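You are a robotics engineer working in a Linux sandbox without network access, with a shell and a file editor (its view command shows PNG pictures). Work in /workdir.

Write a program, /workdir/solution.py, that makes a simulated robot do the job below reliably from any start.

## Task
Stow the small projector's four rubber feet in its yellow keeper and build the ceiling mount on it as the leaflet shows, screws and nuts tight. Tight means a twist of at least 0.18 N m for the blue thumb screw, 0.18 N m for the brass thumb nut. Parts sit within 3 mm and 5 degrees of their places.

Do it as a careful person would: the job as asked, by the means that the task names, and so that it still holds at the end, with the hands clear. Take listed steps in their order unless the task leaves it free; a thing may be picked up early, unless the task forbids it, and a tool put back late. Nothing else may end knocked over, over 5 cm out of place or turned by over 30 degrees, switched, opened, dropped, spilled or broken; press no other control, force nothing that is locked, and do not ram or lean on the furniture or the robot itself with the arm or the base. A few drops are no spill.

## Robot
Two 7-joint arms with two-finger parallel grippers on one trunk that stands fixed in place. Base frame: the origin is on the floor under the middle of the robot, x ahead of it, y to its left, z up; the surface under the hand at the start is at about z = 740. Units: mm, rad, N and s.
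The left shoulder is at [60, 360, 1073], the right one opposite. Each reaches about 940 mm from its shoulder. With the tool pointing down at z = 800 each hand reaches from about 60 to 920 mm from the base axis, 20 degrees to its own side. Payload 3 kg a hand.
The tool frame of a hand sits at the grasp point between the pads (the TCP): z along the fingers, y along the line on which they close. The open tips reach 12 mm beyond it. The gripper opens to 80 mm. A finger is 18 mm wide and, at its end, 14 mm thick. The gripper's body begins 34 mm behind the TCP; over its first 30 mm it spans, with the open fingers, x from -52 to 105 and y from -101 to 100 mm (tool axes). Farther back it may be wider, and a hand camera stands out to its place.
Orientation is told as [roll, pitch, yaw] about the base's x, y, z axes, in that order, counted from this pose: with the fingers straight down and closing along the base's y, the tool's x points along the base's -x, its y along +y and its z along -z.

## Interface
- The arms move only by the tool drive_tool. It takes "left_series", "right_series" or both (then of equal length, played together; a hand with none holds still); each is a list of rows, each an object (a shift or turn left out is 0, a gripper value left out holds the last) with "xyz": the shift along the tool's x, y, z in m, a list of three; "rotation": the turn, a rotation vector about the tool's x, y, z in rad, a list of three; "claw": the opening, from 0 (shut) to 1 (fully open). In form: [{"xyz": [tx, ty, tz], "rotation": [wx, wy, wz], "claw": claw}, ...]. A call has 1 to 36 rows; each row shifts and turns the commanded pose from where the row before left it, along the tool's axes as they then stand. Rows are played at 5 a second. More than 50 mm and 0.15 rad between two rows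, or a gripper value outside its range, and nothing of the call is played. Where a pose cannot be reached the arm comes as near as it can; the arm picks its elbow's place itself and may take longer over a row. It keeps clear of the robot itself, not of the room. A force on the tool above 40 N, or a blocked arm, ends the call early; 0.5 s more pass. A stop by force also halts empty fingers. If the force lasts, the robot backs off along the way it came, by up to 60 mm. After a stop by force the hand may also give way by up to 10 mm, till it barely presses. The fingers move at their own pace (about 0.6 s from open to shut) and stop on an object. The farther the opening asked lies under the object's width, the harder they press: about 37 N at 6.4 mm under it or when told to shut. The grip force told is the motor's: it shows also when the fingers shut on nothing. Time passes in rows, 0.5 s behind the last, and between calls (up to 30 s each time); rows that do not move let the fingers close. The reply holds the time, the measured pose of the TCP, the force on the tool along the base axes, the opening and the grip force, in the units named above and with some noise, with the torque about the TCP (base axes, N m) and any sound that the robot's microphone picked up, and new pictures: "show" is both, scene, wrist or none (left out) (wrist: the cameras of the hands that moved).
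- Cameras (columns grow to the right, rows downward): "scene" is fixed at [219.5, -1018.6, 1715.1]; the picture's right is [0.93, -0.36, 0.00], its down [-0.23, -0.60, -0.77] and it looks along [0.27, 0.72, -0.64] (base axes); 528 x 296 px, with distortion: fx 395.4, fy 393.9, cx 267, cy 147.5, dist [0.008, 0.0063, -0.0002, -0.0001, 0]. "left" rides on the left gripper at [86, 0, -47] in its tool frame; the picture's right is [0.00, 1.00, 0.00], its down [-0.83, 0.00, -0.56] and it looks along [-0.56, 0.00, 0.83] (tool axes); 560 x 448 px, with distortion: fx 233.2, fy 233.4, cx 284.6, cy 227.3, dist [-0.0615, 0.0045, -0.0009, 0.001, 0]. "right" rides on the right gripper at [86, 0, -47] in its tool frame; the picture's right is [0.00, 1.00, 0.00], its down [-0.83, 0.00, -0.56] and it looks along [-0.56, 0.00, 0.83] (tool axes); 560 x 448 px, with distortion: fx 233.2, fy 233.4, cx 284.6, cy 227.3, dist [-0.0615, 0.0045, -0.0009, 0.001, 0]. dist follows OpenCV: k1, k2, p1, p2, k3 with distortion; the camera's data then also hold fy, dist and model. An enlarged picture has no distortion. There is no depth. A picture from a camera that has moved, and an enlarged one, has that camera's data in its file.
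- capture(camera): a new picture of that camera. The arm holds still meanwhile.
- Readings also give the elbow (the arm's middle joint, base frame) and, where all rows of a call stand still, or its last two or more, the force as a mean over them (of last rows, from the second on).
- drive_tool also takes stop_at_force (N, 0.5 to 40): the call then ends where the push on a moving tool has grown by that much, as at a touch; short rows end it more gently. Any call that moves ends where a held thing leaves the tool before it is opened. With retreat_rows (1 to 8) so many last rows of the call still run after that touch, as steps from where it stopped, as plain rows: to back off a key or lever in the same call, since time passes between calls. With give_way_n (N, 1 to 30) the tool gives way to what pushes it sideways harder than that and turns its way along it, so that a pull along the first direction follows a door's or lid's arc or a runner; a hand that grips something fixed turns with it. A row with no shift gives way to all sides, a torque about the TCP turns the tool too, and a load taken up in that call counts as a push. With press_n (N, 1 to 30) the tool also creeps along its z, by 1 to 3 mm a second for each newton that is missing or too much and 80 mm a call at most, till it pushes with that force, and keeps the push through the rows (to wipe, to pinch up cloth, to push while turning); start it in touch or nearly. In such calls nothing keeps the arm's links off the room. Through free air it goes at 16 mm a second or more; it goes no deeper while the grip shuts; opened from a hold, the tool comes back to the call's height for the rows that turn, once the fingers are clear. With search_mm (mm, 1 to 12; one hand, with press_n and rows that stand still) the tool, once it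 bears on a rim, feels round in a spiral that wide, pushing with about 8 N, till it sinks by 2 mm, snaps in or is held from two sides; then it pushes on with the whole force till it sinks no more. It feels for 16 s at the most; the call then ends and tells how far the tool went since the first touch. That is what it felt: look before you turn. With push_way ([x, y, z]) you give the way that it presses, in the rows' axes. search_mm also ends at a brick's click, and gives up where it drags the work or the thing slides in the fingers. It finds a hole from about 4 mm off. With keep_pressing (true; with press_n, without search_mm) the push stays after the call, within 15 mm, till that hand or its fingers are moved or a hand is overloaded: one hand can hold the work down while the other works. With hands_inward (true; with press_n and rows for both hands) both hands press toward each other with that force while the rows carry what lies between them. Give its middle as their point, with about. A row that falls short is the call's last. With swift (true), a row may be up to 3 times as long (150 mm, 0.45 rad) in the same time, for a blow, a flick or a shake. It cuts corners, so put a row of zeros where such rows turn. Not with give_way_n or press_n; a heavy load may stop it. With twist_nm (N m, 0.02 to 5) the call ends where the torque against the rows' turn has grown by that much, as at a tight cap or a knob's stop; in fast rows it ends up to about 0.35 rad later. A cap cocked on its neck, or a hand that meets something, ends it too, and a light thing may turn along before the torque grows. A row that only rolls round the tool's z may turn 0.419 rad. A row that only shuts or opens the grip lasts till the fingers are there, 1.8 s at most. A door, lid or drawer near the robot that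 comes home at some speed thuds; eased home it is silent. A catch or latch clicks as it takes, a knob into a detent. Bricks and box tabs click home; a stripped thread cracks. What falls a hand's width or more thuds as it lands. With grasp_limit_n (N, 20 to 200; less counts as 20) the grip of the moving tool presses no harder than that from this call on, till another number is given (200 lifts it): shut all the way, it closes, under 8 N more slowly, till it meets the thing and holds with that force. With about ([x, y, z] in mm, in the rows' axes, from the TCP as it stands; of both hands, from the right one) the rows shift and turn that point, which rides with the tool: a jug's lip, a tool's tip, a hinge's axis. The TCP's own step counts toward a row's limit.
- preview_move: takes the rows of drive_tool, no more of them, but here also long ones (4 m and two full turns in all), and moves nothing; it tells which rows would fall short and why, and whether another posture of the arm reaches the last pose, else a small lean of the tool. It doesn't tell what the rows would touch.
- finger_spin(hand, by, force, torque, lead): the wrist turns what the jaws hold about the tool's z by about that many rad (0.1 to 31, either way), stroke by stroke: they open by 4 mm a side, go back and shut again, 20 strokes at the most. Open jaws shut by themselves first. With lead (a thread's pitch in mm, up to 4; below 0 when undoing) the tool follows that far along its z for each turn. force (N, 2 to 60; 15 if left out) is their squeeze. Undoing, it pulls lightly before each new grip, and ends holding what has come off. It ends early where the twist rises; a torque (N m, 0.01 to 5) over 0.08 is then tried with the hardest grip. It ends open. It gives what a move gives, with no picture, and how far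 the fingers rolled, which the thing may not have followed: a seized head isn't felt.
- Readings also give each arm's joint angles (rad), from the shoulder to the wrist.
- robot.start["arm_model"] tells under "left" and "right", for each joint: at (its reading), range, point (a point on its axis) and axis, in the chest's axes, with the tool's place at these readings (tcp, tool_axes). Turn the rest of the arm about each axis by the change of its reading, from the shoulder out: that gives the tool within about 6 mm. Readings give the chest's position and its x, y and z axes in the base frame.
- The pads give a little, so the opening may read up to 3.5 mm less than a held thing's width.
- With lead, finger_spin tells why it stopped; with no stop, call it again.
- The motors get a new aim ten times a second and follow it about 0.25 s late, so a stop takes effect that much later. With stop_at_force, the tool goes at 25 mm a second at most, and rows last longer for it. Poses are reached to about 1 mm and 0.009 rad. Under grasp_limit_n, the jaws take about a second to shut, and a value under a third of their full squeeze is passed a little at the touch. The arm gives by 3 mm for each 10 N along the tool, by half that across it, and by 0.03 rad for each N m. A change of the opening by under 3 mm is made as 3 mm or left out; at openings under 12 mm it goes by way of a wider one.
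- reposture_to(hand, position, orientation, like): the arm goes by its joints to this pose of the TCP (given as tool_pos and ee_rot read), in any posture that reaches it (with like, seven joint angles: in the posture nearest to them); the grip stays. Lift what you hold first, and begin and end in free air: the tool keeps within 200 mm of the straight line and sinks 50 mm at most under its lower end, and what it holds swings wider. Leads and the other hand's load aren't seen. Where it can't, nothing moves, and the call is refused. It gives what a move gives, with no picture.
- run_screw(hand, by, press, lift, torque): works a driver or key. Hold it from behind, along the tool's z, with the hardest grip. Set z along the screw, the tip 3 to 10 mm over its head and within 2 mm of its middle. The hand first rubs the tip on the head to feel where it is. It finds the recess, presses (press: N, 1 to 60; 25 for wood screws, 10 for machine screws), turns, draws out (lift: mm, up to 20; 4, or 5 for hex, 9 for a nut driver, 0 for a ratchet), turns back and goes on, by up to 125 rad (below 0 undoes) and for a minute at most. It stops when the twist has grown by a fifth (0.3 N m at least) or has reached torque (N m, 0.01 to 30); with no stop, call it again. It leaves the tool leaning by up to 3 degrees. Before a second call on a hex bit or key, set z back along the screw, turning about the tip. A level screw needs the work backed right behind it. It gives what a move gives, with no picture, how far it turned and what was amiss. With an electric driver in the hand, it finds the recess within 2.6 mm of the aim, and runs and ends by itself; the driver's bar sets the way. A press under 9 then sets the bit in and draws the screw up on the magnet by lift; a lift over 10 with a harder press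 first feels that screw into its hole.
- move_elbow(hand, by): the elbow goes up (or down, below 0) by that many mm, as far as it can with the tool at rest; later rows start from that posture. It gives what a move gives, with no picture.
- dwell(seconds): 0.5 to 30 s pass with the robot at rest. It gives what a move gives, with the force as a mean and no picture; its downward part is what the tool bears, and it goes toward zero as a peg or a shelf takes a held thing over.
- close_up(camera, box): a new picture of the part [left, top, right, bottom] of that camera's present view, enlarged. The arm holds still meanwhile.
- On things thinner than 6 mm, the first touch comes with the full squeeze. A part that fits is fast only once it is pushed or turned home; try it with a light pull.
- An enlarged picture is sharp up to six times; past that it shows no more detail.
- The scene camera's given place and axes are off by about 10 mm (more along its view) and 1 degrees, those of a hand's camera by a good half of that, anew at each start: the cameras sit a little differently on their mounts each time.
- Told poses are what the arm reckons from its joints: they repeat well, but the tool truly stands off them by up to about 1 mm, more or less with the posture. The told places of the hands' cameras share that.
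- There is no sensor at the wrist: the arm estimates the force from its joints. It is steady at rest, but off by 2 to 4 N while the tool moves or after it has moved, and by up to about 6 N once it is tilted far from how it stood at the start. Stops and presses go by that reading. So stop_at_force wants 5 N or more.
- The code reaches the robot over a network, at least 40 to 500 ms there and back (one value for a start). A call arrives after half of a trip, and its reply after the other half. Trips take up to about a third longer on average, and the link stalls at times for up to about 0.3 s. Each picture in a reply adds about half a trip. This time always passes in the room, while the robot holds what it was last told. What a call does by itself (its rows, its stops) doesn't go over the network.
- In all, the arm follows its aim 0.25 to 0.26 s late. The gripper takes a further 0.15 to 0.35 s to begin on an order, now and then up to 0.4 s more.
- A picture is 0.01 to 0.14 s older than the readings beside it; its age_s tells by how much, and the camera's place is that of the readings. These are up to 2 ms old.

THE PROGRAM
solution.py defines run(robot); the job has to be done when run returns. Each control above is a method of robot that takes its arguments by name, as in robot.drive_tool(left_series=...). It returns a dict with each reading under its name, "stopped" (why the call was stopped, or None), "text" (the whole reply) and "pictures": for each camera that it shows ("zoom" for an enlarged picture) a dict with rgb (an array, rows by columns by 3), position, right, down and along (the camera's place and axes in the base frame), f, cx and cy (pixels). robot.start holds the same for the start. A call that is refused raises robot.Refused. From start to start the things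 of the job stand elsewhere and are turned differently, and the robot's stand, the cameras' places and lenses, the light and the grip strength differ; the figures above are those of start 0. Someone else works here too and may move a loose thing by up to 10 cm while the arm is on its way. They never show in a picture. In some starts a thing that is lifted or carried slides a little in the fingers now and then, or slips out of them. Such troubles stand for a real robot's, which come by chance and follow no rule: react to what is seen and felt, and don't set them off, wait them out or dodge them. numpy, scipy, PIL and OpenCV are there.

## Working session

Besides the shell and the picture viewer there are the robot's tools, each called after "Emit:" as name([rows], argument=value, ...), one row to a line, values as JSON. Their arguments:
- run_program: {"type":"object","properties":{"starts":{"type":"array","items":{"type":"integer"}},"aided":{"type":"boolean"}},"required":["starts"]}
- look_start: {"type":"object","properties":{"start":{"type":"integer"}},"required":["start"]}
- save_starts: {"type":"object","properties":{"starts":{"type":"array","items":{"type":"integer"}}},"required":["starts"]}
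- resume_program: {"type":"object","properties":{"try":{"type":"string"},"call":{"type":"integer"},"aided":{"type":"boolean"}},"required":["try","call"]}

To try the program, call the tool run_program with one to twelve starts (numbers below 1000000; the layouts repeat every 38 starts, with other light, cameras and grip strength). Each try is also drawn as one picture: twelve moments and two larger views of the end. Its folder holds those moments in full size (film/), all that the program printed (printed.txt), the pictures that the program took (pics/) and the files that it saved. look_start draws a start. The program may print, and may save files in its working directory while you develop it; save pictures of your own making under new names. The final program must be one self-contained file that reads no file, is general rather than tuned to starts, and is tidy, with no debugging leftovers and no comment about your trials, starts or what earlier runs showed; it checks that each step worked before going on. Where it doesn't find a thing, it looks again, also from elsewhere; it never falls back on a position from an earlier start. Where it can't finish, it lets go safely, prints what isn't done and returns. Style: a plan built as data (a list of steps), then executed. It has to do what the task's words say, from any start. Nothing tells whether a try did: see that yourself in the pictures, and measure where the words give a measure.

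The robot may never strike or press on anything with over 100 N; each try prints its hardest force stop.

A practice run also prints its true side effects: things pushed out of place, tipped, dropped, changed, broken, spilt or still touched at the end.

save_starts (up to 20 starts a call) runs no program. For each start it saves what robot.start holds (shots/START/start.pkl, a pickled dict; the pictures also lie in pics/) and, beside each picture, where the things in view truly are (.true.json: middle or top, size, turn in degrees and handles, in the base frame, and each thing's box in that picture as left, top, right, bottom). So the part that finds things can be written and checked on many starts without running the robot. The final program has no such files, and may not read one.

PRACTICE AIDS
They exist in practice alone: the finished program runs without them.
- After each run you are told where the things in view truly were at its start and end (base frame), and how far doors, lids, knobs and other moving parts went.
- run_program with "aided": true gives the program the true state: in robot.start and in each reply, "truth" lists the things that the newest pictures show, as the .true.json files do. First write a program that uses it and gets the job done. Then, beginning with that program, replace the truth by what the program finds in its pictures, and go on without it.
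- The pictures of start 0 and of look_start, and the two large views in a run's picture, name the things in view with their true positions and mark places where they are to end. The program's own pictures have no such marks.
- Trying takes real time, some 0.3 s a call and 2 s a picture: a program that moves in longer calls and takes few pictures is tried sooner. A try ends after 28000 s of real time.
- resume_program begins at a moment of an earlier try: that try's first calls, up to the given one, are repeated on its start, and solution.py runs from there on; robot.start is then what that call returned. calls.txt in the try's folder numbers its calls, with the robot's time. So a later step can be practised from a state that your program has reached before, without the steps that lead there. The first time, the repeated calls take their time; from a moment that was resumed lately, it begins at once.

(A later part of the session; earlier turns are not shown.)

```bash
cd /workdir && cat src/h_planner.py
```

```text
# ----------------------------------------------------------------------------------------------- planner

HOVER, LIFT = 70.0, 30.0
EASY_REACH = 765.0  # how far from its shoulder, seen from above, a hand still works well upright
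OUTPOSTS = [(x, y, 0) for x, y in SOCKETS] + [(0, -165, 0)]  # where on the projector it has to: the sockets, and before the pin
TRAIL = 92.0  # the radius at which the projector's friction on the table acts
Transfer = namedtuple('Transfer', 'thing hand grip source site final')
Pull = namedtuple('Pull', 'hand grip poses')


def cheapest_route(costs, to_site):
    """The total cost and the legs (from, to, choice) of the best route, given the cost of each choice at each node.

    Node 0 is the start. The route ends at node 1 if that is a site, else at any other node.
    """
    to_go = np.full(len(costs), np.inf)
    to_go[1:2 if to_site else None] = 0.0
    for _ in range(3 * to_site):
        to_go[2:] = (costs[2:] + (costs + to_go[:, None]).min(0)).min(1) + 3.0
    total, node, legs = (costs[0] + costs + to_go[:, None]).min(), 0, []
    while np.isfinite(total) and to_go[node] > 0:
        legs.append((node, *np.unravel_index((costs[node] + costs + to_go[:, None]).argmin(), costs.shape)))
        node = legs[-1][1]
    return total, legs


class Planner:
    """Finds grips, stops on the way and paths that are within reach and clear of the scene."""

    def __init__(self, scene, hands):
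        self.scene, self.hands = scene, hands
        self.shunned = []  # tool poses with which something went wrong

    # grips and routes

    def chances(self, grips, poses, solids, roll=0.6):
        """The cost (hands x poses x grips) of having the jaws round a thing at each of some poses."""
        tools = (poses[:, None] @ np.array([grip.tool for grip in grips])).reshape(-1, 4, 4)
        lean, rolled = np.arccos(np.clip(-tools[:, 2, 2], -1, 1)), np.abs(tools[:, 2, 1])
        cost = np.tile([grip.cost for grip in grips], len(poses)) + 0.6 * lean ** 2 + 4 * rolled ** 2
        for tool in self.shunned:
            cost += 1.5 * np.exp(-(((tools - tool)[:, :3] / [0.9, 0.9, 0.9, 40]) ** 2).sum((1, 2)))
        opened, shut = (np.array([finger_balls(grip.width + play) for grip in grips]) for play in (JAW_PLAY, 0))
        live = np.flatnonzero((lean < 1.62) & (rolled < roll))
        for spheres, least, easy in ((PALM[::9], 4, 4), (PALM, 4, 16), (opened, 0.7, 3), (shut, 0.7, 2)):
            room = solids.room(carried(tools[live], spheres if spheres.ndim == 2 else spheres[live % len(spheres)]), easy)
            cost[live] += 1.5 * ((easy - room) / easy) ** 2
            live = live[room >= least]
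        costs = np.full((2, len(tools)), np.inf)
        for k, hand in enumerate(self.hands if len(live) else []):
            joints, strain = hand.arm.postures(tools[live])
            reached = np.isfinite(strain)
            room = solids.room(hand.arm.balls(joints[reached]), 10)
            costs[k, live[reached]] = np.where(room >= 10, cost[live[reached]] + strain[reached], np.inf)
        return costs.reshape(2, len(poses), -1)

    def stops(self, kind, solids, on_projector):
        """Poses where a thing can be set down, to be gripped anew or to be out of the way."""
        scene = self.scene
        free = scene.free[scene.free[:, 2] > 0.8 * kind.radius]
        spots = np.c_[free[:, :2], np.full(len(free), scene.table + 15)]
        room = Solids(solids.poses[1:], solids.sizes[1:]).distance(spots)
        merit = np.minimum(room, 110 + kind.radius) - 0.08 * np.hypot(spots[:, 0] - 520, spots[:, 1])
        places = []
        while len(places) < 7 and merit.max(initial=-np.inf) > -np.inf:
            best = spots[merit.argmax()]
            merit[np.linalg.norm(spots - best, axis=1) < 90] = -np.inf
            places += [(shift(best[0], best[1], scene.table), kind.rests)]
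        if on_projector and kind in (NUT, SPACER, FOOT, POST, DISC):
            tops = [(0, 0, PLATEAU)] + [(x, y, DECK) for x, y in ((-45, 86), (0, 86), (45, 86), (-110, 0), (110, 0)) if kind.round]
            places += [(scene.projector.pose @ shift(*top), kind.rests[:1]) for top in tops]
        found = []
        for place, rests in places:
            for rest in rests:
                count = 1 if kind.round and rest[2, 2] > 0.99 else 6 if kind is DISC else 12
                found += [place @ turn(Z, k * np.pi / 6) @ rest for k in range(count)]
        found = np.reshape(found, (-1, 4, 4))
        return found[solids.room(carried(shift(z=7) @ found, kind.balls), 6) >= 6]

    def choose(self, things, seat, keep_off=Solids()):
        """The best way to begin bringing one of the things to a seat (or just elsewhere, without one)."""
        site, found = seat and self.scene.site(seat), []
        for staged in (False, True) if seat else (True,):
            for thing in things:
                if not staged or min([cost for cost, _ in found], default=np.inf) > 6:
                    found += self.route(thing, site, staged, keep_off)
        if not found:
            raise Blocked(f'no way is found to move the {things[0].kind.name}')
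        return min(found, key=lambda way: way[0])[1]

    def route(self, thing, site, staged, keep_off):
        """The cost and the first leg of the best route from a thing's pose, by way of stops if staged, to the site."""
        kind, solids = thing.kind, self.scene.solids(thing)
        holder = next((hand for hand in self.hands if hand.load is thing), None)
        grips = kind.grips + ([holder.grip._replace(tool=inverse(holder.hold))] if holder else [])
        poses = [pose @ kind.turns for pose in [thing.pose] + ([site.pose] if site else [])]
        costs = [self.chances(grips, each, solids) for each in poses]
        if holder:
            costs[0][:] = np.inf
            costs[0][self.hands.index(holder), 0, -1] = 0
        if not all(np.isfinite(each).any() for each in costs):
            return []
        stops = self.stops(kind, solids + keep_off, bool(site)) if staged else []
        if len(stops):
            stops = stops[:, None] @ kind.turns[::2 if kind.round else 1]
            poses += list(stops)
            costs += np.split(self.chances(grips, stops.reshape(-1, 4, 4), solids, 0.4), len(stops), 1)
        covered = solids.room(carried(frame(np.outer([0.3, 0.6, 1], LIFT * Z)) @ thing.pose, kind.balls), 0).min() < -1
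        best = np.array([each.min(1).ravel() for each in costs])
        for _ in range(120):
            total, legs = cheapest_route(best, bool(site))
            transfers = []
            for first, last, choice in legs:
                k, g = divmod(choice, len(grips))
                turns = [costs[node][k, :, g].argmin() for node in (first, last)]
                source, target, final = poses[first][turns[0]], poses[last][turns[1]], bool(site) and last == 1
                end = site._replace(pose=target) if final else Site(target, -Z, 2.0, [])
                transfers.append(Transfer(thing, self.hands[k], grips[g], source, end, final))
                flaw = self.flaw(transfers[-1], held=bool(holder) and first == 0)
                if flaw is not None:
                    node = (first, last)[flaw]
                    costs[node][k, turns[flaw], g] = np.inf
                    best[node, choice] = costs[node][k, :, g].min()
                    break
            else:
                return [(total + 6 * covered, transfers[0])] if legs else []
        return []

    def flaw(self, transfer, held):
        """Which end of a transfer (0 or 1) the hand cannot come up to, if any."""
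        end = 0
        with suppress(Blocked):
            if not held:
                self.hover(transfer.hand, transfer.source @ transfer.grip.tool, transfer.thing, transfer.grip.width)
            end = 1
            self.outlook(transfer, inverse(transfer.grip.tool), quick=True)
            return None
        return end

    def from_above(self, thing):
        """The hand, the grip and the thing's pose for working on a seated thing along its axis."""
        grips, solids = [grip for grip in thing.kind.grips if grip.square], self.scene.solids(thing)
        poses = frame(thing.pose[:3, 3]) @ SPINS
        costs = self.chances(grips, poses, solids)
        if thing.seat.pitch:
            home = self.scene.site(thing.seat).pose @ SPINS
            swept = np.array([solids.room(carried(home @ grip.tool, PALM), 4).min() for grip in grips])
            costs += np.where(swept > 0, (4 - swept) / 4, np.inf)
        costs += np.array([np.linalg.norm(hand.pose[:3, 3] - thing.middle) / 600 for hand in self.hands])[:, None, None]
        if not np.isfinite(costs.min()):
            raise Blocked(f'the {thing.kind.name} cannot be reached from above')
        k, variant, g = np.unravel_index(costs.argmin(), costs.shape)
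        return self.hands[k], grips[g], poses[variant]

    # making room

    def make_room(self, things, need, deep=True):
        """A transfer or a pull that leads towards need(thing) no longer being blocked for one of the things."""
        scene = self.scene

        def possible(thing, without, pose=None):
            with scene.supposing([other for other in without if other is not thing], pose), suppress(Blocked):
                return bool(need(thing))
            return False

        for thing in things:
            near = [other for other in scene.loose() if other is not thing
                    and (thing.gap_to(other) < 170 or other in scene.riders())]
            if near and possible(thing, near):
                for other in sorted(near, key=thing.gap_to, reverse=True):
                    if len(near) > 1 and possible(thing, [each for each in near if each is not other]):
                        near.remove(other)
                with suppress(Blocked):
                    return self.set_aside(near, Solids(), deep)
        if not deep:
            raise Blocked(f'the {things[0].kind.name} is hemmed in')
        return self.drag(lambda pose: any(possible(thing, scene.loose(), pose) for thing in things))

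    def set_aside(self, things, keep_off, deep=True):
        try:
            return self.choose(things, None, keep_off)
        except Blocked:
            if not deep:
                raise
        return self.make_room(things, lambda thing: self.choose([thing], None, keep_off), deep=False)

    def stretch(self, pose):
        """How far the hands have to reach for the work on the projector if it has this pose."""
        shoulders = np.array([hand.arm.shoulder for hand in self.hands])
        return np.linalg.norm((apply(pose, OUTPOSTS)[:, None] - shoulders)[..., :2], axis=-1).min(1).max()

    def pulls(self):
        """Straight pulls on a socket: each with its cost, the socket, the projector's poses and the loose things in its way."""
        scene, start = self.scene, self.scene.projector.pose
        others = [thing for thing in scene.things if thing is not scene.projector and thing not in scene.riders()]
        for k, socket in enumerate(np.c_[SOCKETS, np.zeros(4)]):
            for angle in rad(np.arange(-100, 101, 20)):
                step, poses = 10 * rotation(Z, angle) @ unit(start[:3, :3] @ socket), [start]
                for _ in range(18):
                    lever, pivot = poses[-1][:3, :3] @ socket, apply(poses[-1], socket)
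                    spin = np.cross(lever, step)[2] / (TRAIL ** 2 + lever @ lever)
                    poses.append(frame(pivot + step) @ turn(Z, spin) @ frame(-pivot) @ poses[-1])
                flanks = carried(np.array(poses), FLANKS)
                gaps = np.array([thing.solids.room(flanks, 10) for thing in others])
                hit = np.maximum.accumulate(gaps < gaps[:, :1] - 1.5, axis=1)
                for n in range(2, len(poses), 2):
                    swept = [thing for thing, flag in zip(others, hit[:, n]) if flag]
                    if not all(thing.kind.grips for thing in swept) or not scene.over_table(flanks[n], 10).all():
                        break
                    strain = max(self.stretch(poses[n]) - EASY_REACH, 0) / 12
                    yield n / 10 + len(swept) + 3 * apart(start, poses[n])[1] + strain, k, poses[:n + 1], swept

    def drag(self, good):
        """The next move towards having the projector at a pose that is good: a pull, or clearing its way."""
        scene, stuck = self.scene, []
        for _, socket, poses, swept in sorted(self.pulls(), key=lambda pull: pull[0]):
            if any(set(things) <= set(swept) for things in stuck) or not good(poses[-1]):
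                continue
            costs = 0
            for pose in poses[0], poses[-1]:
                with scene.supposing(swept, pose):
                    costs = costs + self.chances(SOCKET_GRIPS[socket], pose[None], scene.solids())[:, 0]
            for k, g in zip(*np.unravel_index(np.argsort(costs, axis=None)[:8], costs.shape)):
                hand, grip = self.hands[k], SOCKET_GRIPS[socket][g]
                if not np.isfinite(costs[k, g]) or self.follow(
                        hand, hand.arm.posture(poses[0] @ grip.tool), [pose @ grip.tool for pose in poses]) is None:
                    continue
                if not swept:
                    return Pull(hand, grip, poses)
                with suppress(Blocked):
                    return self.set_aside(swept, sum((PROJECTOR.shape.solids.moved(pose) for pose in poses[::-4]), Solids()))
                stuck.append(swept)
                break
        raise Blocked('no way is found to make room')

    # paths

    def room(self, hand, joints, solids, gap, load=None, most=30.0):
        """The narrowest gap to the scene for each posture of an arm, with a load (kind and hold) if it has one."""
        tools = hand.arm.tool(joints)
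        spheres = [carried(tools, np.vstack([PALM, finger_balls(gap)])), hand.arm.balls(joints)]
        if load:
            spheres.append(carried(tools @ load[1], load[0].balls))
        return solids.room(np.hstack(spheres), most)

    def follow(self, hand, joints, poses):
        """Postures near the given one for some poses, or None where one is out of reach."""
        found, cost = hand.arm.postures(np.array(poses), joints, 2.0)
        return found if np.isfinite(cost).all() and np.abs(found - joints).max() < 1.3 else None

    def paths(self, hand, goal):
        """Lists of postures, the simplest first, that lead the hand to the goal posture with room to spare."""
        solids = self.scene.solids(hand.load) + self.scene.unknown
        load = hand.load and (hand.load.kind, hand.hold)
        start = hand.joints
        ends = self.room(hand, np.array([start, goal]), solids, hand.gap, load)

        def raised(joints, height):
            pose = hand.arm.tool(joints)
            rise = self.scene.table + height - pose[2, 3]
            if rise < 25:
                return []
            inward = unit((hand.arm.shoulder - pose[:3, 3]) * [1, 1, 0])
            found, cost = hand.arm.postures(frame(rise * Z + inward * [[0], [0.3 * rise], [rise]]) @ pose, joints, 1.0)
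            return list(found[np.isfinite(cost)][:1])

        def ways():
            yield []
            for height in (170, 250, 340):
                up, down = raised(start, height), raised(goal, height)
                yield from (down, up, up + down)
            middle = np.r_[hand.home[:6], (start[6] + goal[6]) / 2]
            for between_them in (raised((start + goal) / 2, 400), [middle], [np.r_[middle[:6], start[6]], middle]):
                yield up + between_them + down

        narrow = []
        for way in ways():
            way = self.subdivided(hand, [start] + way + [goal])
            joints = np.vstack([np.linspace(a, b, 2 + int(np.abs(b - a).max() / 0.04)) for a, b in zip(way, way[1:])])
            places = hand.arm.tool(joints)[:, :3, 3]
            wanted = np.minimum(25, np.minimum(ends[0] - 1 + 0.25 * np.linalg.norm(places - places[0], axis=1),
                                               ends[1] - 1 + 0.25 * np.linalg.norm(places - places[-1], axis=1)))
            room = self.room(hand, joints, solids, hand.gap, load)
            if (room >= wanted).all():
                yield way[1:]
            elif (room >= np.minimum(wanted, 5)).all():
                narrow.append(way[1:])
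        yield from narrow

    def subdivided(self, hand, way):
        """The same path with more postures where the tool would stray far from a straight line."""
        if len(way) > 2:
            return self.subdivided(hand, way[:2]) + self.subdivided(hand, way[1:])[1:]
        places = hand.arm.tool(np.linspace(*way, 9))[:, :3, 3]
        stray = np.linalg.norm(places - np.linspace(places[0], places[-1], 9), axis=1).max()
        if stray < 150 and places[:, 2].min() > places[[0, -1], 2].min() - 35 and np.abs(way[1] - way[0]).max() < 2.6:
            return way
        return self.subdivided(hand, [way[0], (way[0] + way[1]) / 2, way[1]])

    def hover(self, hand, tool, thing=None, width=0.0):
        """The posture from which the hand goes straight on to a tool pose; with a thing, that line has to be clear."""
        way = self.follow(hand, hand.arm.posture(tool), [tool @ shift(z=-back) for back in np.linspace(HOVER, 10, 5)])
        if way is None or thing and self.room(hand, way, self.scene.solids(thing), width + JAW_PLAY).min() < 0.5:
            raise Blocked('no clear way down')
        return way[0]

    def outlook(self, transfer, hold, quick=False):
        """A posture near the transfer's site from which the camera sees its marks and the hand goes straight on."""
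        thing, hand, site, gap = transfer.thing, transfer.hand, transfer.site, transfer.grip.width
        solids = self.scene.solids(thing)
        first = frame(-(site.depth + 8) * site.way) @ site.pose @ inverse(hold)
        offsets = [(up, back, side) for up in (15, 40, 70) for back in (0, 50, 100) for side in (0, 50, 100)]
        poses = np.array([shift(z=up) @ first @ shift(x=-side, z=-back) for up, back, side in offsets])
        found, cost = hand.arm.postures(poses, hand.arm.posture(site.pose @ inverse(hold)), 1.0)
        cost = cost + np.linalg.norm(poses[:, :3, 3] - first[:3, 3], axis=1) / 40
        for mark in [] if quick else site.marks:
            ring = np.c_[circle(*mark[:2], 8)[::9], np.full(8, mark[2])]
            for k in np.flatnonzero(np.isfinite(cost)):
                camera = poses[k] @ hand.mount
                hiding = hand_solids(gap).moved(poses[k]) + thing.kind.shape.solids.moved(poses[k] @ hold)
                local = apply(inverse(camera), ring)
                seen = (hiding + solids.near(camera[:3, 3], 250)).hits(camera[:3, 3], ring) > 0.9
                cost[k] += 15 * (1 - (seen & (np.abs(local[:, :2]) < local[:, 2:] * [0.95, 0.75]).all(1)).mean())
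        for k in np.argsort(cost)[:np.isfinite(cost).sum()]:
            way = self.follow(hand, found[k], [between(poses[k], first, share) for share in (0, 0.25, 0.5, 0.75, 1)])
            if way is not None and (self.room(hand, way, solids, gap, (thing.kind, hold)) > [8, 4, 3, 2, 0]).all():
                return found[k]
        raise Blocked('no clear way in')

    def viewpoints(self, hand, point, distances, count, avoid):
        """Postures, as unlike as can be, from which the hand's camera faces a point."""
        options = [(yaw, pitch, back) for yaw in range(-180, 180, 30) for pitch in (10, 35, 55) for back in distances]
        facing = frame(axes=DOWN @ hand.mount[:3, :3])
        level = np.arccos(hand.mount[2, 2])
        cameras = np.array([frame(point) @ turn(Z, rad(yaw)) @ turn(Y, level - rad(pitch)) @ facing @ shift(z=-back)
                            for yaw, pitch, back in options])
        joints, cost = hand.arm.postures(cameras @ inverse(hand.mount))
        solids = self.scene.solids(hand.load)
        usable = (cost < 2.5) & (self.room(hand, joints, solids + self.scene.unknown + avoid, 80) > 12)
        hidden = [solids.hits(camera[:3, 3], point[None] + 10 * Z)[0] < 0.9 for camera in cameras]
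        traits = np.c_[cameras[:, :3, :3].reshape(-1, 9), np.array(options)[:, 2] / 110]
        merit, cost, chosen = np.where(usable, 9 - cost, -np.inf), np.where(usable, 0.2 * cost + hidden, 0), []
        while len(chosen) < min(count, usable.sum()):
            chosen.append((merit - cost).argmax())
            merit = np.minimum(merit, np.linalg.norm(traits - traits[chosen[-1]], axis=1))
            merit[chosen[-1]] = -np.inf
        return [joints[k] for k in sorted(chosen, key=lambda k: joints[k, 6])]
```

```bash
cd /workdir && cat src/j_scout.py src/k_work.py src/l_run.py dev/h.py
```

```text
# ------------------------------------------------------------------------------------------------- scout

TABLE = 740.0
TALL, LOW = 272.0, 110.0  # the heights of the leaflet and of all else on the table
STATIONS = [(470, 280, 0), (745, 200, 0), (745, 130, 180), (640, 330, -90), (610, 110, 70)]  # x, y outward, degrees
SURE = 0.35  # the share of a model's edges that has to show for a fit to count


class Scout:
    """Moves the hands about, finds the things on the table and keeps track of them."""

    def __init__(self, robot):
        readings = dict(robot.start)
        self.hands = [Hand(robot, side, readings) for side in ('left', 'right')]
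        self.scene = Scene(TABLE)
        self.planner = Planner(self.scene, self.hands)
        self.random = np.random.default_rng(0)

    def travel(self, hand, joints):
        """Park the other hand and go to a posture."""
        for other in self.hands:
            if other is not hand and np.abs(other.joints - other.home).max() > 0.5:
                self.follow_path(other, other.home)
        self.follow_path(hand, joints)

    def follow_path(self, hand, joints, tries=4):
        for way in self.planner.paths(hand, joints):
            start = hand.joints
            try:
                for posture in way:
                    stopped = hand.reposture(posture)
                    if stopped:
                        raise Setback(f'the {hand.side} arm was stopped: {stopped}')
                return
            except Blocked:
                if np.abs(hand.joints - start).max() > 0.02:
                    if tries:
                        return self.follow_path(hand, joints, tries - 1)
                    break
        raise Blocked(f'the {hand.side} arm finds no clear path')

    def visit(self, hand, postures):
        """Yields at each of the postures that there is a clear path to."""
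        for joints in postures:
            try:
                self.travel(hand, joints)
            except Blocked:
                continue
            yield

    def tour(self, stray=0.0):
        """Views of the whole table, hand by hand, from stations that stray by some mm and degrees from the usual."""
        views = {}
        for hand, outward in zip(self.hands, (1, -1)):
            stations = (STATIONS + stray * self.random.uniform(-1, 1, (len(STATIONS), 3))) * [1, outward, outward]
            tools = frame(np.c_[stations[:, :2], np.full(len(stations), TABLE + 310)], rotation(Z, rad(stations[:, 2])) @ DOWN)
            postures, costs = hand.arm.postures(tools)
            postures = sorted(postures[np.isfinite(costs)], key=lambda joints: joints[6])
            views[hand] = [view for _ in self.visit(hand, postures) for view in hand.panorama()]
        return views

    def circle_round(self, hand, point, radius, distances, count):
        """Views of a ball from sides that are as unlike as can be."""
        postures = self.planner.viewpoints(hand, point, distances, count, self.scene.layer(LOW))
        views = []
        for _ in self.visit(hand, postures):
            hand.call('dwell', seconds=0.5)
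            views.append(hand.look(point, radius))
        return views

    def survey(self):
        """Find the projector, calibrate both cameras on its keeper, then find all else."""
        scene = self.scene
        for stray in (0, 40, 40):
            scene.unknown = scene.layer(TALL)
            tour = self.tour(stray)
            views = sum(tour.values(), [])
            pose = find_projector(views, scene, self.random)
            if pose is not None and self.calibrate_on(pose, tour):
                break
        else:
            raise Setback('the projector was not found')
        map_table(views, scene)
        scene.things += [Thing(FOOT, scene.projector.pose @ shift(x, y, SOCKET_FLOOR)) for x, y in SOCKETS]
        hints = {kind: self.collect(kind, views, REGION) for kind in STOCK}
        if not scene.missing(LEAFLET):
            scene.unknown = Solids()
        for kind in STOCK:
            self.search(kind, hints[kind], tours=1 if kind.grips else 0)
        scene.unknown = Solids()

    def calibrate_on(self, pose, tour):
        """Correct the cameras' mounts and the tour's views, given the projector's rough pose; tells if it worked."""
        scene = self.scene
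        behind = min(PROJECTOR.shape.solids.moved(pose).bounds()[1][:, 0].max(), 800)
        scene.unknown = scene.layer(LOW) + scene.layer(TALL, behind)
        poses = []
        for hand in self.hands[::-1]:
            views = self.circle_round(hand, apply(pose, KEEPER.middle), 85, (190, 320), 7)
            correction, found, agreed = calibrate(KEEPER.shape, pose, views) if len(views) > 3 else (None, None, 0)
            if agreed < 4:
                return False
            hand.mount = hand.mount @ correction
            for view in tour[hand]:
                view.pose = view.pose @ correction
            poses.append(found)
        pose = between(*poses, 0.5)
        scene.table = pose[2, 3]
        scene.things = [Thing(PROJECTOR, frame(pose[:3, 3], rotation(Z, heading(pose))))]
        return True

    def collect(self, kind, views, region):
        """Add the missing things of a kind that the views show; gives the places where one may be but isn't sure."""
        scene, hints = self.scene, []
        if scene.missing(kind) and views:
            for merit, thing in find(kind, scene.missing(kind), views, scene, region, self.random):
                if merit > kind.proof and scene.missing(kind):
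                    scene.things.append(thing)
                else:
                    hints.append(thing.middle)
        return hints

    def look_about(self, kind, point, radius):
        """Look for the missing things of a kind round a point."""
        hand = min(self.hands, key=lambda each: np.linalg.norm(point - each.arm.shoulder) + 400 * bool(each.load))
        radius = radius + kind.radius
        views = self.circle_round(hand, point, radius, (np.clip(2.2 * radius, 220, 340),), 4)
        return self.collect(kind, views, point[:2] + [[-radius], [radius]])

    def search(self, kind, hints, tours=2):
        """Look closely at the hinted places, then all over the table, until nothing of a kind is missing."""
        for left in range(tours, -1, -1):
            for point in hints[:3]:
                if self.scene.missing(kind):
                    self.look_about(kind, point, 40)
            if not self.scene.missing(kind) or not left:
                return
            hints = self.collect(kind, sum(self.tour(40).values(), []), REGION)

    def refind(self, thing):
        """Look for a thing that is no longer where it was thought to be."""
        self.scene.things.remove(thing)
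        point = np.r_[thing.middle[:2], min(thing.middle[2], self.scene.table + 50)]
        self.search(thing.kind, self.look_about(thing.kind, point, 115))

    def refit(self, thing, views, search=4.0, spread=(3, 3, 0.7, 0.03, 0.03, 0.05), axes=np.eye(3)):
        """Measure a thing anew near where it is thought to be; tells whether it was there."""
        views = [view for view in views if view]
        shape, blockers = thing.kind.shape, self.scene.solids(thing)
        if thing.kind is PROJECTOR:
            shape, blockers = self.scene.assembly(), self.scene.solids(thing, *(t for t in self.scene.things if t.step))
        found = fit(shape, thing.pose, views, spread, blockers, 0.0, 1.2, axes=axes)
        if search and found.support < 0.8:
            found = max(found, fit(shape, thing.pose, views, spread, blockers, search, 1.0, axes=axes), key=evidence)
        if found.support < SURE or found.count < 15:
            return False
        self.scene.place(thing, found.pose)
        return True


# -------------------------------------------------------------------------------------------------- work

TIGHT = 0.25  # N m


class Lost(Setback):
    """A thing is not where it was thought to be."""

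    def __init__(self, thing, text='is not seen where it should be'):
        super().__init__(f'the {thing.kind.name} {text}')
        self.thing = thing


class Worker(Scout):
    """Carries out steps: picks, puts, presses and screws, and checks each result."""

    def carry_out(self, step):
        """Go on with a step, thinking it over after each setback, until it is done."""
        setbacks, lost = 0, None
        for _ in range(30):
            try:
                if lost:
                    thing, lost = lost, None
                    self.refind(thing)
                thing = self.anchor(step)
                if thing is None:
                    self.bring(step, setbacks)
                elif not thing.fast:
                    self.fasten(thing, setbacks)
                else:
                    return
            except Setback as setback:
                print(f'{step.text}: {setback}')
                setbacks, lost = setbacks + 1, self.dropped() or getattr(setback, 'thing', None)
                if setbacks > 12:
                    break
        raise Setback('it went wrong too often')

    def dropped(self):
        """The thing that has left the jaws unasked, if one has."""
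        for hand in self.hands:
            if hand.load:
                hand.call('dwell', seconds=0.5)
                if hand.gap < hand.grip.width / 2:
                    thing, hand.load = hand.load, None
                    return thing

    # measuring

    def anchor(self, step):
        """The thing that a step has put in its place (the projector for no step)."""
        return next((thing for thing in self.scene.things if thing.step is step), None) if step else self.scene.projector

    def marks(self, step):
        """Where the step's marks are now, going by the things that bear them."""
        return np.array([apply(self.anchor(by).pose @ inverse(by.seat if by else np.eye(4)), point)
                         for by, point in step.marks])

    def goal(self, step):
        base, marks = self.scene.projector.pose, self.marks(step)
        planned = apply(base, [point for _, point in step.marks])
        twist = angle_about(Z, planned[-1] - planned[0], marks[-1] - marks[0]) if len(marks) > 1 else 0.0
        return frame(marks.mean(0)) @ turn(Z, twist) @ frame(-planned.mean(0)) @ base @ step.seat

    def way(self, step):
        return self.scene.projector.pose[:3, :3] @ step.way

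    def measure_site(self, hand, step):
        """Measure the projector as it is built so far, then what can be seen of the things that bear the step's marks."""
        projector, marks = self.scene.projector, self.marks(step)
        views = [hand.look(mark, 14 if by and by.kind is SPACER else 26) for mark, (by, _) in zip(marks, step.marks)]
        wide = hand.look(marks.mean(0), 90)
        if not self.refit(projector, views + [wide], 4.0, (1.5, 1.5, 0.5, 0.0005, 0.0005, 0.004)):
            raise Lost(projector)
        for view, (by, _) in zip(views, step.marks):
            if by:
                self.refit(self.anchor(by), [view], 2.0, (0.7, 0.7, 0.3, 0.0005, 0.0005, 0.002))

    def check_hold(self, hand):
        """Make sure that the load is still in the jaws, and measure how it lies there."""
        thing = hand.load
        if hand.gap < hand.grip.width / 2:
            raise Setback(f'the {thing.kind.name} is not in the jaws')
        view = hand.look(thing.middle, thing.kind.radius + 4)
        if self.refit(thing, [view], 4.0, (0.8, 0.3, 1.2, 0.015, 0.05, 0.015), hand.pose[:3, :3]):
            hand.hold = inverse(hand.pose) @ thing.pose

    def sight(self, hand, thing, search=5.0):
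        if not self.refit(thing, [hand.look(thing.middle, thing.kind.radius + 8)], search):
            raise Lost(thing)

    def check_seat(self, thing, step, most):
        """Make sure that a thing sits at its step's place, standing out by so many mm at the most."""
        goal, way = self.goal(step), self.way(step)
        thing.pose = min(thing.pose @ thing.kind.turns, key=lambda pose: apart(pose, goal)[1])
        off = thing.middle - apply(goal, thing.kind.middle)
        out, aside, angle = -off @ way, np.linalg.norm(np.cross(off, way)), twist_between(thing.kind, thing.pose, goal)
        print('   seat: out %.2f aside %.2f angle %.1f' % (out, aside, np.degrees(angle)))
        if out > most + 1.8 or aside > 2.8 + 0.1 * most or angle > rad(4.5 + most):
            thing.step = None
            raise Setback(f'the {thing.kind.name} does not sit in its place')
        thing.step = step

    # picking and putting

    def bring(self, step, setbacks):
        """Take a loose part one leg of its way: into its seat, or to a stop where it can be gripped anew."""
        if self.scene.missing(step.kind):
            self.search(step.kind, [])
        loose = [hand.load for hand in self.hands if hand.load] or [t for t in self.scene.all(step.kind) if not t.step]
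        if not loose:
            raise Setback(f'no {step.kind.name} is to be found')
        marks = self.marks(step)
        thing, transfer = self.planner.choose(loose, Site(self.goal(step), self.way(step), step.depth, marks, step.square),
                                              0.4 * setbacks)
        hand = transfer.hand
        print(' transfer', hand.side, thing.middle, '->', transfer.site.pose[:3, 3], transfer.final, 'lean',
              np.degrees(np.arccos([-(p @ transfer.grip.tool)[2, 2] for p in (transfer.source, transfer.site.pose)])))
        if not hand.load:
            self.pick(thing, transfer)
        if transfer.final:
            self.install(step, transfer)
        else:
            self.travel(hand, self.planner.outlook(transfer, thing, hand.hold))
            self.check_hold(hand)
            self.lower(hand, transfer.site.pose, -Z, 2.0)
            self.release(hand)
            self.sight(hand, thing)

    def reach_for(self, thing, hand, grip):
        """Bring the open jaws round a thing."""
        self.travel(hand, self.planner.hover(hand, thing.pose @ grip.tool))
        hand.jaws(grip.width + JAW_PLAY)
        self.sight(hand, thing, 7.0)
        tool = thing.pose @ grip.tool
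        lowest = (carried(tool[None], finger_balls(grip.width + JAW_PLAY))[0] @ [0, 0, 1, -1]).min()
        tool = shift(z=max(0, self.scene.table + 1.2 - lowest)) @ tool
        stopped = hand.move(tool @ shift(z=-26), step=25) or hand.move(tool, step=5, stop_at_force=7)
        if stopped and apart(hand.pose, tool)[0] > 2.5:
            hand.move(tool @ shift(z=-HOVER))
            raise Lost(thing, 'or something else was in the way of the fingers')

    def pick(self, thing, transfer):
        hand, grip = transfer.hand, transfer.grip
        thing.pose = transfer.source
        self.reach_for(thing, hand, grip)
        hand.jaws(0)
        print('   gap', hand.gap)
        if abs(hand.gap - grip.width + 1) > 3.5:
            hand.jaws(max(hand.gap, grip.width) + JAW_PLAY)
            hand.move(hand.pose @ shift(z=-HOVER))
            raise Lost(thing, 'was not between the jaws as planned')
        hold = inverse(hand.pose) @ thing.pose
        hold[1, 3] = inverse(grip.tool)[1, 3]
        hand.load, hand.grip, hand.hold = thing, grip, hold
        stopped = hand.move(shift(z=LIFT) @ hand.pose, step=9, rest=1)
        if stopped:
            raise Setback(f'lifting the {thing.kind.name} was stopped: {stopped}')
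        self.check_hold(hand)

    def lower(self, hand, target, way, depth):
        """Take the load along the way until it is at the target or touches; gives the mm that are left."""
        def tool(height):
            return frame(-height * way) @ target @ inverse(hand.hold)

        stopped = hand.move(tool(depth + 8), step=25) or hand.move(tool(depth + 2), step=3)
        if stopped:
            raise Setback(f'the {hand.side} arm was stopped: {stopped}')
        hand.move(tool(-1.0), step=2.5, stop_at_force=7)
        print('   lowered: off', hand.load.pose[:3, 3] - target[:3, 3], 'F', hand.reading('ft_force'))
        return (target[:3, 3] - hand.load.pose[:3, 3]) @ way

    def install(self, step, transfer):
        """Put the load into its seat, as far as it goes without turning or hard pressing."""
        hand, way = transfer.hand, self.way(step)
        thing, variant = hand.load, inverse(self.goal(step)) @ transfer.site.pose
        self.travel(hand, self.planner.outlook(transfer, thing, hand.hold))
        self.measure_site(hand, step)
        self.check_hold(hand)
        target = frame(-step.tight * way) @ self.goal(step) @ variant
        depth = step.depth - step.tight
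        left = self.lower(hand, target, way, depth)
        if left > step.slack:
            hand.press(way, 10, search_mm=3)
            left = (target[:3, 3] - thing.pose[:3, 3]) @ way
            print('   searched: off', thing.pose[:3, 3] - target[:3, 3], 'F', hand.reading('ft_force'))
        if left > step.slack:
            hand.move(frame((left - depth - 12) * way) @ hand.pose, step=6)
            raise Setback(f'the {thing.kind.name} did not go in')
        fast = not step.tight
        if step.pitch and hand.grip.square:
            fast = self.screw_down(hand, thing, step)
        self.release(hand)
        self.sight(hand, thing)
        self.check_seat(thing, step, 0.0 if fast else step.tight)
        thing.fast = fast

    def release(self, hand):
        hand.load = None
        hand.jaws(hand.grip.width + JAW_PLAY)
        hand.move(hand.pose @ shift(z=-HOVER), step=18, rest=1)

    # fastening

    def fasten(self, thing, setbacks):
        """Press a part home or screw it tight, from straight above."""
        step = thing.step
        thing.pose = frame(thing.middle) @ frame(axes=self.goal(step)[:3, :3]) @ frame(-thing.kind.middle)
        hand, grip, thing.pose = self.planner.from_above(thing, 0.4 * setbacks)
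        if step.pitch:
            self.reach_for(thing, hand, grip)
            hand.grip = grip
            fast = self.screw_down(hand, thing, step)
            self.release(hand)
        else:
            fast = self.press_home(thing, hand, grip)
        self.sight(hand, thing)
        self.check_seat(thing, step, 0.0 if fast else step.tight)
        if not fast:
            raise Setback(f'the {thing.kind.name} is not fast yet')
        thing.fast = True

    def press_home(self, thing, hand, grip):
        tool = thing.pose @ grip.tool
        if hand.pose[2, 2] > -0.999 or np.linalg.norm((hand.pose - tool)[:2, 3]) > 10:
            self.travel(hand, self.planner.hover(hand, tool))
        top = thing.solids.bounds()[1][:, 2].max()
        above = frame(np.r_[thing.middle[:2], top + TIP + 5], hand.pose[:3, :3])
        hand.jaws(0)
        hand.move(above, step=20)
        hand.press(-Z, 30)
        sunk = top + TIP - hand.pose[2, 3]
        print('   pressed: sunk %.2f' % sunk, hand.reading('ft_force'))
        force = hand.reading('ft_force')[2]
        hand.move(above @ shift(z=-40), step=15)
        hand.jaws(grip.width + JAW_PLAY)
        thing.pose = shift(z=self.goal(thing.step)[2, 3] - thing.pose[2, 3]) @ thing.pose
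        return force > 26

    def screw_down(self, hand, thing, step):
        """Spin the part between the jaws until the twist rises; tells whether it has."""
        hand.load = None
        start = hand.pose[2, 3]
        for _ in range(4):
            left = step.tight + 1.5 - (start - hand.pose[2, 3])
            if left < 0.1:
                break
            reply = hand.call('finger_spin', hand=hand.side, by=float(min(31, left / step.pitch * 2 * np.pi)), force=15,
                              torque=TIGHT, lead=step.pitch)
            print('   spin dz %.2f' % (hand.pose[2, 3] - start), hand.reading('ft_force'), hand.gap)
            if 'twist' in reply['text']:
                thing.pose = shift(z=self.goal(step)[2, 3] - thing.pose[2, 3]) @ thing.pose
                return True
        return False


def run(robot):
    plan = build_plan()
    worker = Worker(robot)
    worker.survey()
    for step in plan:
        worker.carry_out(step)
import pickle,time,os,glob,traceback,sys
np.set_printoptions(precision=2,suppress=True,linewidth=170)
LOG=dict(n=0,calls=0,f=0)
KINDS={k.name:k for k in list(globals().values()) if isinstance(k,Kind)}
_print=print; _out=open('log.txt','w')
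def print(*a,loud=False):
    _print(*a,file=_out,flush=True)
    if loud: _print(*a,flush=True)
def slim(v): return dict(jpg=cv2.imencode('.jpg',v.rgb,[1,97,cv2.IMWRITE_JPEG_SAMPLING_FACTOR,cv2.IMWRITE_JPEG_SAMPLING_FACTOR_444])[1],f=v.focal,cx=v.centre[0],cy=v.centre[1],pose=v.pose,hand=(v.hand.poses,v.hand.sizes),wood=v.wood)
_refit=Scout.refit; _fit=fit; LAST=[]
def fit(*a,**k):
    r=_fit(*a,**k); LAST.append(r); return r
def refit(self,thing,views,*a,**k):
    old=thing.pose; del LAST[:]; ok=_refit(self,thing,views,*a,**k); LOG['n']+=1; b=self.scene.solids(thing,*[t for t in self.scene.things if t.step and thing.kind is PROJECTOR])
    best=max(LAST,key=evidence) if LAST else Fit(old,0,0,0); d=apply(best.pose,thing.kind.middle)-apply(old,thing.kind.middle)
    print('  fit#%d %s %s sup %s n %d d'%(LOG['n'],thing.kind.name,'ok' if ok else 'FAIL',[round(float(f.support),2) for f in LAST][:4],best.count),d,'rot %.1f'%np.degrees(twist_between(thing.kind,old,best.pose)))
    os.makedirs('fits',exist_ok=True)
    pickle.dump(dict(parts=[(t.kind.name,inverse(thing.pose)@t.pose) for t in self.scene.things if t.step and thing.kind is PROJECTOR],kind=thing.kind.name,old=old,new=best.pose,views=[slim(v) for v in views if v],blockers=(b.poses,b.sizes),a=a,k=k),open('fits/%d.pkl'%LOG['n'],'wb'))
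    return ok
Scout.refit=refit
def dump(sc,plan=()): return dict(table=sc.table,free=sc.free,outline=sc.outline,things=[(t.kind.name,t.pose,t.step and t.step.text,t.fast) for t in sc.things])
_find=find; SEEN={}
def find(kind,count,views,scene,region,random):
    t=time.process_time(); r=_find(kind,count,views,scene,region,random); LOG['f']+=1; os.makedirs('finds',exist_ok=True)
    if id(views[0]) not in SEEN: SEEN[id(views[0])]=(LOG['f'],views[0].rgb[:1,:1],views[0]); pickle.dump([slim(v) for v in views],open('finds/v%d.pkl'%LOG['f'],'wb'))
    pickle.dump(dict(kind=kind.name,count=count,views=SEEN[id(views[0])][0],scene=dump(scene),region=region,found=[(m,t.pose) for m,t in r]),open('finds/%d.pkl'%LOG['f'],'wb'))
    print('  find#%d %s x%d %dv %.0fs'%(LOG['f'],kind.name,count,len(views),time.process_time()-t),' '.join('%.2f(%d,%d,%d %d°)'%(m,*t.middle,np.degrees(np.arccos(np.clip(t.pose[2,2],-1,1)))) for m,t in r[:count+1])); return r
_cal=calibrate
def calibrate(*a):
    r=_cal(*a); print('  calibrated',len(a[2]),r[2],to_twist(r[0])*[1,1,1,57,57,57],r[1][:3,3],'%.2f'%np.degrees(heading(r[1]))); return r
_call=Hand.call
def call(self,control,**a):
    try: r=_call(self,control,**a); LOG['calls']+=1
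    except Setback as e:
        print('   REFUSED after %d'%LOG['calls'],e,self.side,self.joints,'->',np.array(a.get('like',0)),self.pose[:3,3],np.array(a.get('position',0))); raise
    if r.get('stopped'): print('   [%d %s stopped: %s]'%(LOG['calls'],control,str(r['stopped']).replace('the force on the tool changed by as much as was asked','TOUCH')[:45 if 'as much as was asked' in str(r['stopped']) else 200]))
    T=[l for l in r['text'].split('\n') if not l.startswith(('left_','right_','chest','t:','stopped'))]
    if control=='finger_spin' or 'search_mm' in a or 'ound' in ' '.join(T): print('   TEXT[%d]'%LOG['calls'],' | '.join(T)[:500])
    return r
Hand.call=call
def snapshot(w): return dict(readings={k:v for k,v in w.hands[0].readings.items() if k!='pictures'},mounts=[x.mount for x in w.hands],**dump(w.scene),
    loads=[h.load and h.load in w.scene.things and (w.scene.things.index(h.load),[g is h.grip for g in h.load.kind.grips].index(True),h.hold) for h in w.hands])
_dropped=Worker.dropped
def dropped(self):
    LOG['s']=LOG.get('s',0)+1; pickle.dump(snapshot(self),open('sb%d.pkl'%LOG['s'],'wb')); print('   (sb%d call %d)'%(LOG['s'],LOG['calls'])); return _dropped(self)
Worker.dropped=dropped
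def save(w,k):
    h=w.hands[0]; h.call('dwell',seconds=0.5);
    st=dict(k=k,log=dict(LOG),model=h.readings['arm_model'],**snapshot(w)); st['log']['pics']={s:p for s,p in LOG['pics'].items() if s!='scene'}
    pickle.dump(st,open('ck%d.pkl'%k,'wb'))
    print('== checkpoint step',k,'call',LOG['calls'],'t',h.readings['t'],'cpu %.0f'%time.process_time())
def rebuild(sc,st,plan):
    sc.table,sc.free,sc.outline=st['table'],st['free'],st['outline']; sc.things=[]
    for n,p,s,f in st['things']:
        t=Thing(KINDS[n],p); t.step=next((x for x in plan if x.text==s),None); t.fast=f; sc.things.append(t)
def restore(robot,plan):
    if robot.start['t']<1: LOG['pics']=robot.start['pictures']; return Worker(robot),None
    st=pickle.load(open(open('/workdir/dev/from.txt').read().strip(),'rb')); LOG.update(st['log']); robot.start['arm_model']=st['model']; robot.start['pictures']=LOG['pics']; w=Worker(robot)
    for x,m in zip(w.hands,st['mounts']): x.mount=m
    rebuild(w.scene,st,plan); return w,st['k']
LASTSTEP=99
def run(robot):
    plan=build_plan(); w,k0=restore(robot,plan); k=-1
    try:
        if k0 is None: w.survey(); k0=0; save(w,0)
        for k in range(k0,min(len(plan),LASTSTEP)):
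            print('STEP',k,plan[k].text); w.carry_out(plan[k]); save(w,k+1)
        print('DONE',w.hands[0].readings['t'],loud=True)
    except Exception as e: print('ABORT at',k,repr(e),loud=True); print(traceback.format_exc())
```

View /workdir/start0/pics/000_scene.png

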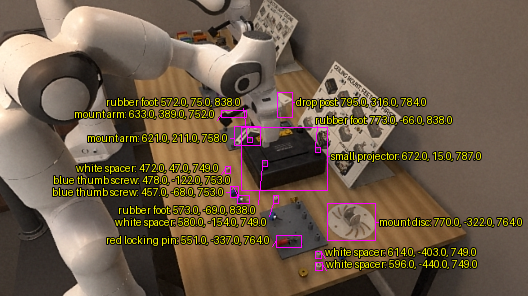

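```bash
cd /workdir && cat dev/ck.py dev/plan.py dev/show.py dev/log.sh dev/from.sh dev/build.sh dev/env.py dev/sv.py dev/d1.py; ls runs; df -h /workdir | tail -1; ls runs/022*
```

```text
# offline worker from a run's checkpoint: w,plan=state('016_start0','ck6')
exec(open('/workdir/dev/show.py').read().split("if __name__")[0])
class Fake:
    class Refused(Exception): pass
    def __init__(s,n): s.start=pickle.load(open(f'/workdir/shots/{n%38}/start.pkl','rb'))
def rebuild(sc,st,plan):
    sc.table,sc.free,sc.outline=st['table'],st['free'],st['outline']; sc.things=[]
    for n,p,s,f in st['things']:
        t=Thing(KINDS[n],p); t.step=next((x for x in plan if x.text==s),None); t.fast=f; sc.things.append(t)
def state(run,name):
    d=glob.glob(f'/workdir/runs/{run}*')[0]; st=pickle.load(open(f'{d}/{name}.pkl','rb')); w=Worker(Fake(int(d.split('start')[-1]))); plan=build_plan(); rebuild(w.scene,st,plan)
    w.hands[0].readings.update(st.get('readings',{}))
    for h,m in zip(w.hands,st['mounts']): h.mount=m
    for h,l in zip(w.hands,st.get('loads',[])):
        if l: h.load=w.scene.things[l[0]]; h.grip=h.load.kind.grips[l[1]]; h.hold=l[2]
    return w,plan
def finds(run,i):
    d=glob.glob(f'/workdir/runs/{run}*')[0]; f=pickle.load(open(f'{d}/finds/{i}.pkl','rb')); V=[]
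    for x in pickle.load(open(f'{d}/finds/v{f["views"]}.pkl','rb')): v=fat(x); v.wood=x['wood']; V.append(v)
    sc=Scene(740); rebuild(sc,f['scene'],build_plan()); return KINDS[f['kind']],f['count'],V,sc,f['region'],f['found']
def things(w):
    for t in w.scene.things: print(' ',t.kind.name,t.middle,'tilt %d'%np.degrees(np.arccos(np.clip(t.pose[2,2],-1,1))),t.step and t.step.text or '')
# offline planner test with perfect execution
exec(open('/workdir/dev/ck.py').read())
def scene(s):
    g=sorted(glob.glob(f'/workdir/runs/0[2-9]*_start{s}/ck0.pkl'))
    if g: return state(g[-1].split('/')[-2],'ck0')
    w=Worker(Fake(s)); plan=build_plan(); T=pickle.load(open(f'/workdir/dev/scenes/{s}.pkl','rb'))
    w.scene.things=[Thing(KINDS[n],p) for n,p in T]; w.scene.table=T[0][1][2,3]; w.scene.free,w.scene.outline=pickle.load(open(f'/workdir/dev/scenes/{s}t.pkl','rb')); return w,plan
def topmap(w,size=.45,extra=()):
    im=np.full((int(800*size),int(1240*size),3),255,np.uint8); px=lambda p:np.round(np.c_[(620-p[:,1])*size,(1050-p[:,0])*size]).astype(np.int32)
    cv2.polylines(im,[px(w.scene.outline)],True,(150,150,150))
    col=dict(white=(0,160,0),dark=(0,0,0),blue=(255,0,0),yellow=(0,170,220),red=(0,0,255),grey=(130,130,130))
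    for t in w.scene.things:
        for h in t.solids.hulls(): cv2.polylines(im,[cv2.convexHull(px(h))],True,col[t.kind.colour])
    for h in extra: cv2.polylines(im,[cv2.convexHull(px(h))],True,(255,0,255))
    for y in(360,-360): cv2.circle(im,tuple(px(np.array([[60,y]]))[0].tolist()),int(795*size),(200,200,255))
    return im
def grid(ims,cols,out='/workdir/m1.png'):
    while len(ims)%cols: ims.append(ims[0]*0+255)
    cv2.imwrite(out,np.vstack([np.hstack(ims[i:i+cols]) for i in range(0,len(ims),cols)]))
# usage: show.py RUN ids... [c=cols s=scale] : overlays (green=new, magenta=old if o=1)
exec(open('/workdir/dev/env.py').read())
KINDS={k.name:k for k in globals().values() if isinstance(k,Kind)}
def fat(d): return View(dict(rgb=cv2.imdecode(d['jpg'],1),f=d['f'],cx=d['cx'],cy=d['cy']),d['pose'],Solids(*d['hand']))
def load(run,i):
    d=pickle.load(open(glob.glob(f'/workdir/runs/{run}*/fits/{i}.pkl')[0],'rb')); d['views']=[fat(v) for v in d['views']]; d['blockers']=Solids(*d['blockers']); d['kind']=KINDS[d['kind']]; d['shape']=Shape().include(d['kind'].shape); [d['shape'].include(KINDS[n].shape,T) for n,T in d.get('parts',[])]; return d
if __name__=='__main__' and len(sys.argv)>2:
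    o=dict(c=4,s=.7,o=0,g=.7,n=1); o.update({a[0]:float(a[2:]) for a in sys.argv[2:] if '=' in a}); I=[];L=[]
    for i in sys.argv[2:]:
        if '=' in i: continue
        d=load(sys.argv[1],i)
        for v in d['views'][:4]: I.append(draw(v,[(d['shape'],d['new'])]*int(o['n'])+[(d['shape'],d['old'])]*int(o['o']),d['blockers'],o['g'])); L.append(i)
    sheet(I,'/workdir/m1.png',int(o['c']),o['s'],labels=L)
#!/bin/bash
# log.sh RUN_DIR_PREFIX FROMSTEP [lines] : compact log
f=$(ls -d /workdir/runs/$1*|head -1)/log.txt
sed -n "/STEP $2 /,\$p" $f | uniq | awk '/REFUSED/{if(r++>0)next} !/REFUSED/{r=0} {print}' | sed 's/thumb //; s/mount //; s/  */ /g; s/\[ /[/g; s/ ok sup//; s/stopped: stopped in/stop/; s/; the com\]/]/' | cut -c1-${W:-200} | head -${3:-80}
#!/bin/bash
# from.sh RUN K : choose checkpoint for resume_program, prints call no.
d=$(ls -d /workdir/runs/$1*|head -1); echo $d/ck$2.pkl > /workdir/dev/from.txt; grep "checkpoint step $2 " $d/log.txt
#!/bin/bash
cd /workdir; cat src/*.py $(for e in "$@"; do echo dev/$e.py; done) > solution.py; python -c "import ast;ast.parse(open('solution.py').read())" && wc -l solution.py
import glob,pickle,sys,json,os,time
os.environ.setdefault('OPENBLAS_NUM_THREADS','1')
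for _f in sorted(glob.glob('/workdir/src/*.py')): exec(compile(open(_f).read(),_f,'exec'))
np.set_printoptions(precision=2,suppress=True,linewidth=170)
def draw(view,items,blockers=None,gamma=0.7,size=None):
    im=(255*(view.rgb/255.)**gamma).astype(np.uint8).copy()
    for k,(sh,po) in enumerate(items):
        p,t=view.edges(sh,po,blockers or Solids(),most=1500)
        for u in view.project(apply(po,p)): cv2.circle(im,tuple(np.round(u*16).astype(int)),12,[(0,255,0),(255,0,255),(0,255,255)][k%3],-1,cv2.LINE_AA,4)
    return im
def sheet(ims,out,cols=3,scale=1.0,rot=True,labels=None):
    w,h=int(560*scale),int(448*scale); o=[]
    for k,m in enumerate(ims):
        m=cv2.resize(m[::-1,::-1] if rot else m,(w,h),interpolation=cv2.INTER_AREA).copy()
        if labels: cv2.putText(m,str(labels[k]),(3,14),0,0.45,(255,255,0),1,cv2.LINE_AA)
        o.append(m)
    while len(o)%cols: o.append(o[0]*0)
    cv2.imwrite(out,np.vstack([np.hstack(o[i:i+cols]) for i in range(0,len(o),cols)])[...,::-1])
def camT(p):
    T=np.eye(4); u,_,v=np.linalg.svd(np.array([p['right'],p['down'],p['along']]).T); T[:3,:3]=u@v; T[:3,3]=p['position']; return T
exec(open('/workdir/dev/show.py').read().split("if __name__")[0])
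STARTS=[0,12,1,4,5,9,11,13,15,16,21,24,31,32]
def raw(s): return pickle.load(open(glob.glob(f'/workdir/runs/01[45]_start{s}/survey.pkl')[0],'rb'))
def truth(s): return json.load(open(glob.glob(f'/workdir/shots/{s}/pics/*scene.true.json')[0]))['things']
def survey(s,stations=range(5),cal=True):
    d=raw(s); C=pickle.load(open('/workdir/dev/cal.pkl','rb'))[s]; V=[]; W={}
    for side,p in pickle.load(open(f'/workdir/shots/{s}/start.pkl','rb'))['pictures'].items():
        f=hues(p['rgb']).reshape(-1,3); W[side]=np.median(f[(f[:,0]-f[:,1]>.45)&(f[:,2]>3.9)],0)
    for side,k,tool,v in d['survey']:
        if k in stations:
            v=fat(v); v.side=side; v.station=k; v.wood=W[side]
            if cal: v.pose=v.pose@C[side][0]
            V.append(v)
    return V,between(C['left'][1],C['right'][1],.5)
exec(open('/workdir/dev/mos.py').read().split("if len(sys")[0])
ST=[int(c) for c in os.environ.get('ST','01234')]
for s in map(int,sys.argv[1:]):
    V,P=survey(s,ST); sc=Scene(P[2,3]); sc.things=[Thing(PROJECTOR,P)]+[Thing(FOOT,P@shift(x,y,89)) for x,y in SOCKETS]; T=truth(s); rnd=np.random.default_rng(0); t0=time.time(); print('== start',s)
    map_table(V,sc)
    for kind,n in STOCK.items():
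        if kind is FOOT: continue
        t1=time.time(); top=130 if kind in(LEAFLET,POST) else 55
        F=find(kind,n,V,sc,REGION,rnd); sc.things+=[t for m,t in F[:n] if m>float(os.environ.get('TH',0))]
        C=np.array([t['centre'] for t in T if kind.name.split()[-1] in t['name'] and kind.grips]).reshape(-1,3)
        print('  %-11s %.1fs'%(kind.name,time.time()-t1),' '.join(('| ' if i==n else '')+'%.2f(%d°%s)'%(m,np.degrees(np.arccos(t.pose[2,2])),' e%.0f'%np.linalg.norm(C-t.middle,axis=1).min() if len(C) and np.linalg.norm(C-t.middle,axis=1).min()<25 else '') for i,(m,t) in enumerate(F)))
    pickle.dump((sc.free,sc.outline),open(f'/workdir/dev/scenes/{s}t.pkl','wb')); pickle.dump([(t.kind.name,t.pose) for t in sc.things],open(f'/workdir/dev/scenes/{s}.pkl','wb'))
003_start0
004_start0
005_start0
006_start0
006_start1
006_start10
006_start11
006_start2
006_start3
006_start4
006_start5
006_start6
006_start7
006_start8
006_start9
007_start0
008_start0
009_start0
010_start0
011_start0
012_start0
013_start0
014_start0
014_start12
015_start1
015_start11
015_start13
015_start15
015_start16
015_start21
015_start24
015_start31
015_start32
015_start4
015_start5
015_start9
016_start0
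016_start1
017_start0
017_start1
018_start1
019_start1
020_start1
021_start1
022_start1
023_start1
/dev/vda        252G  3.0G   79G   4% /
calls.txt
ck18.pkl
ck19.pkl
film
film.png
fits
log.txt
pics
printed.txt
solution.py
```

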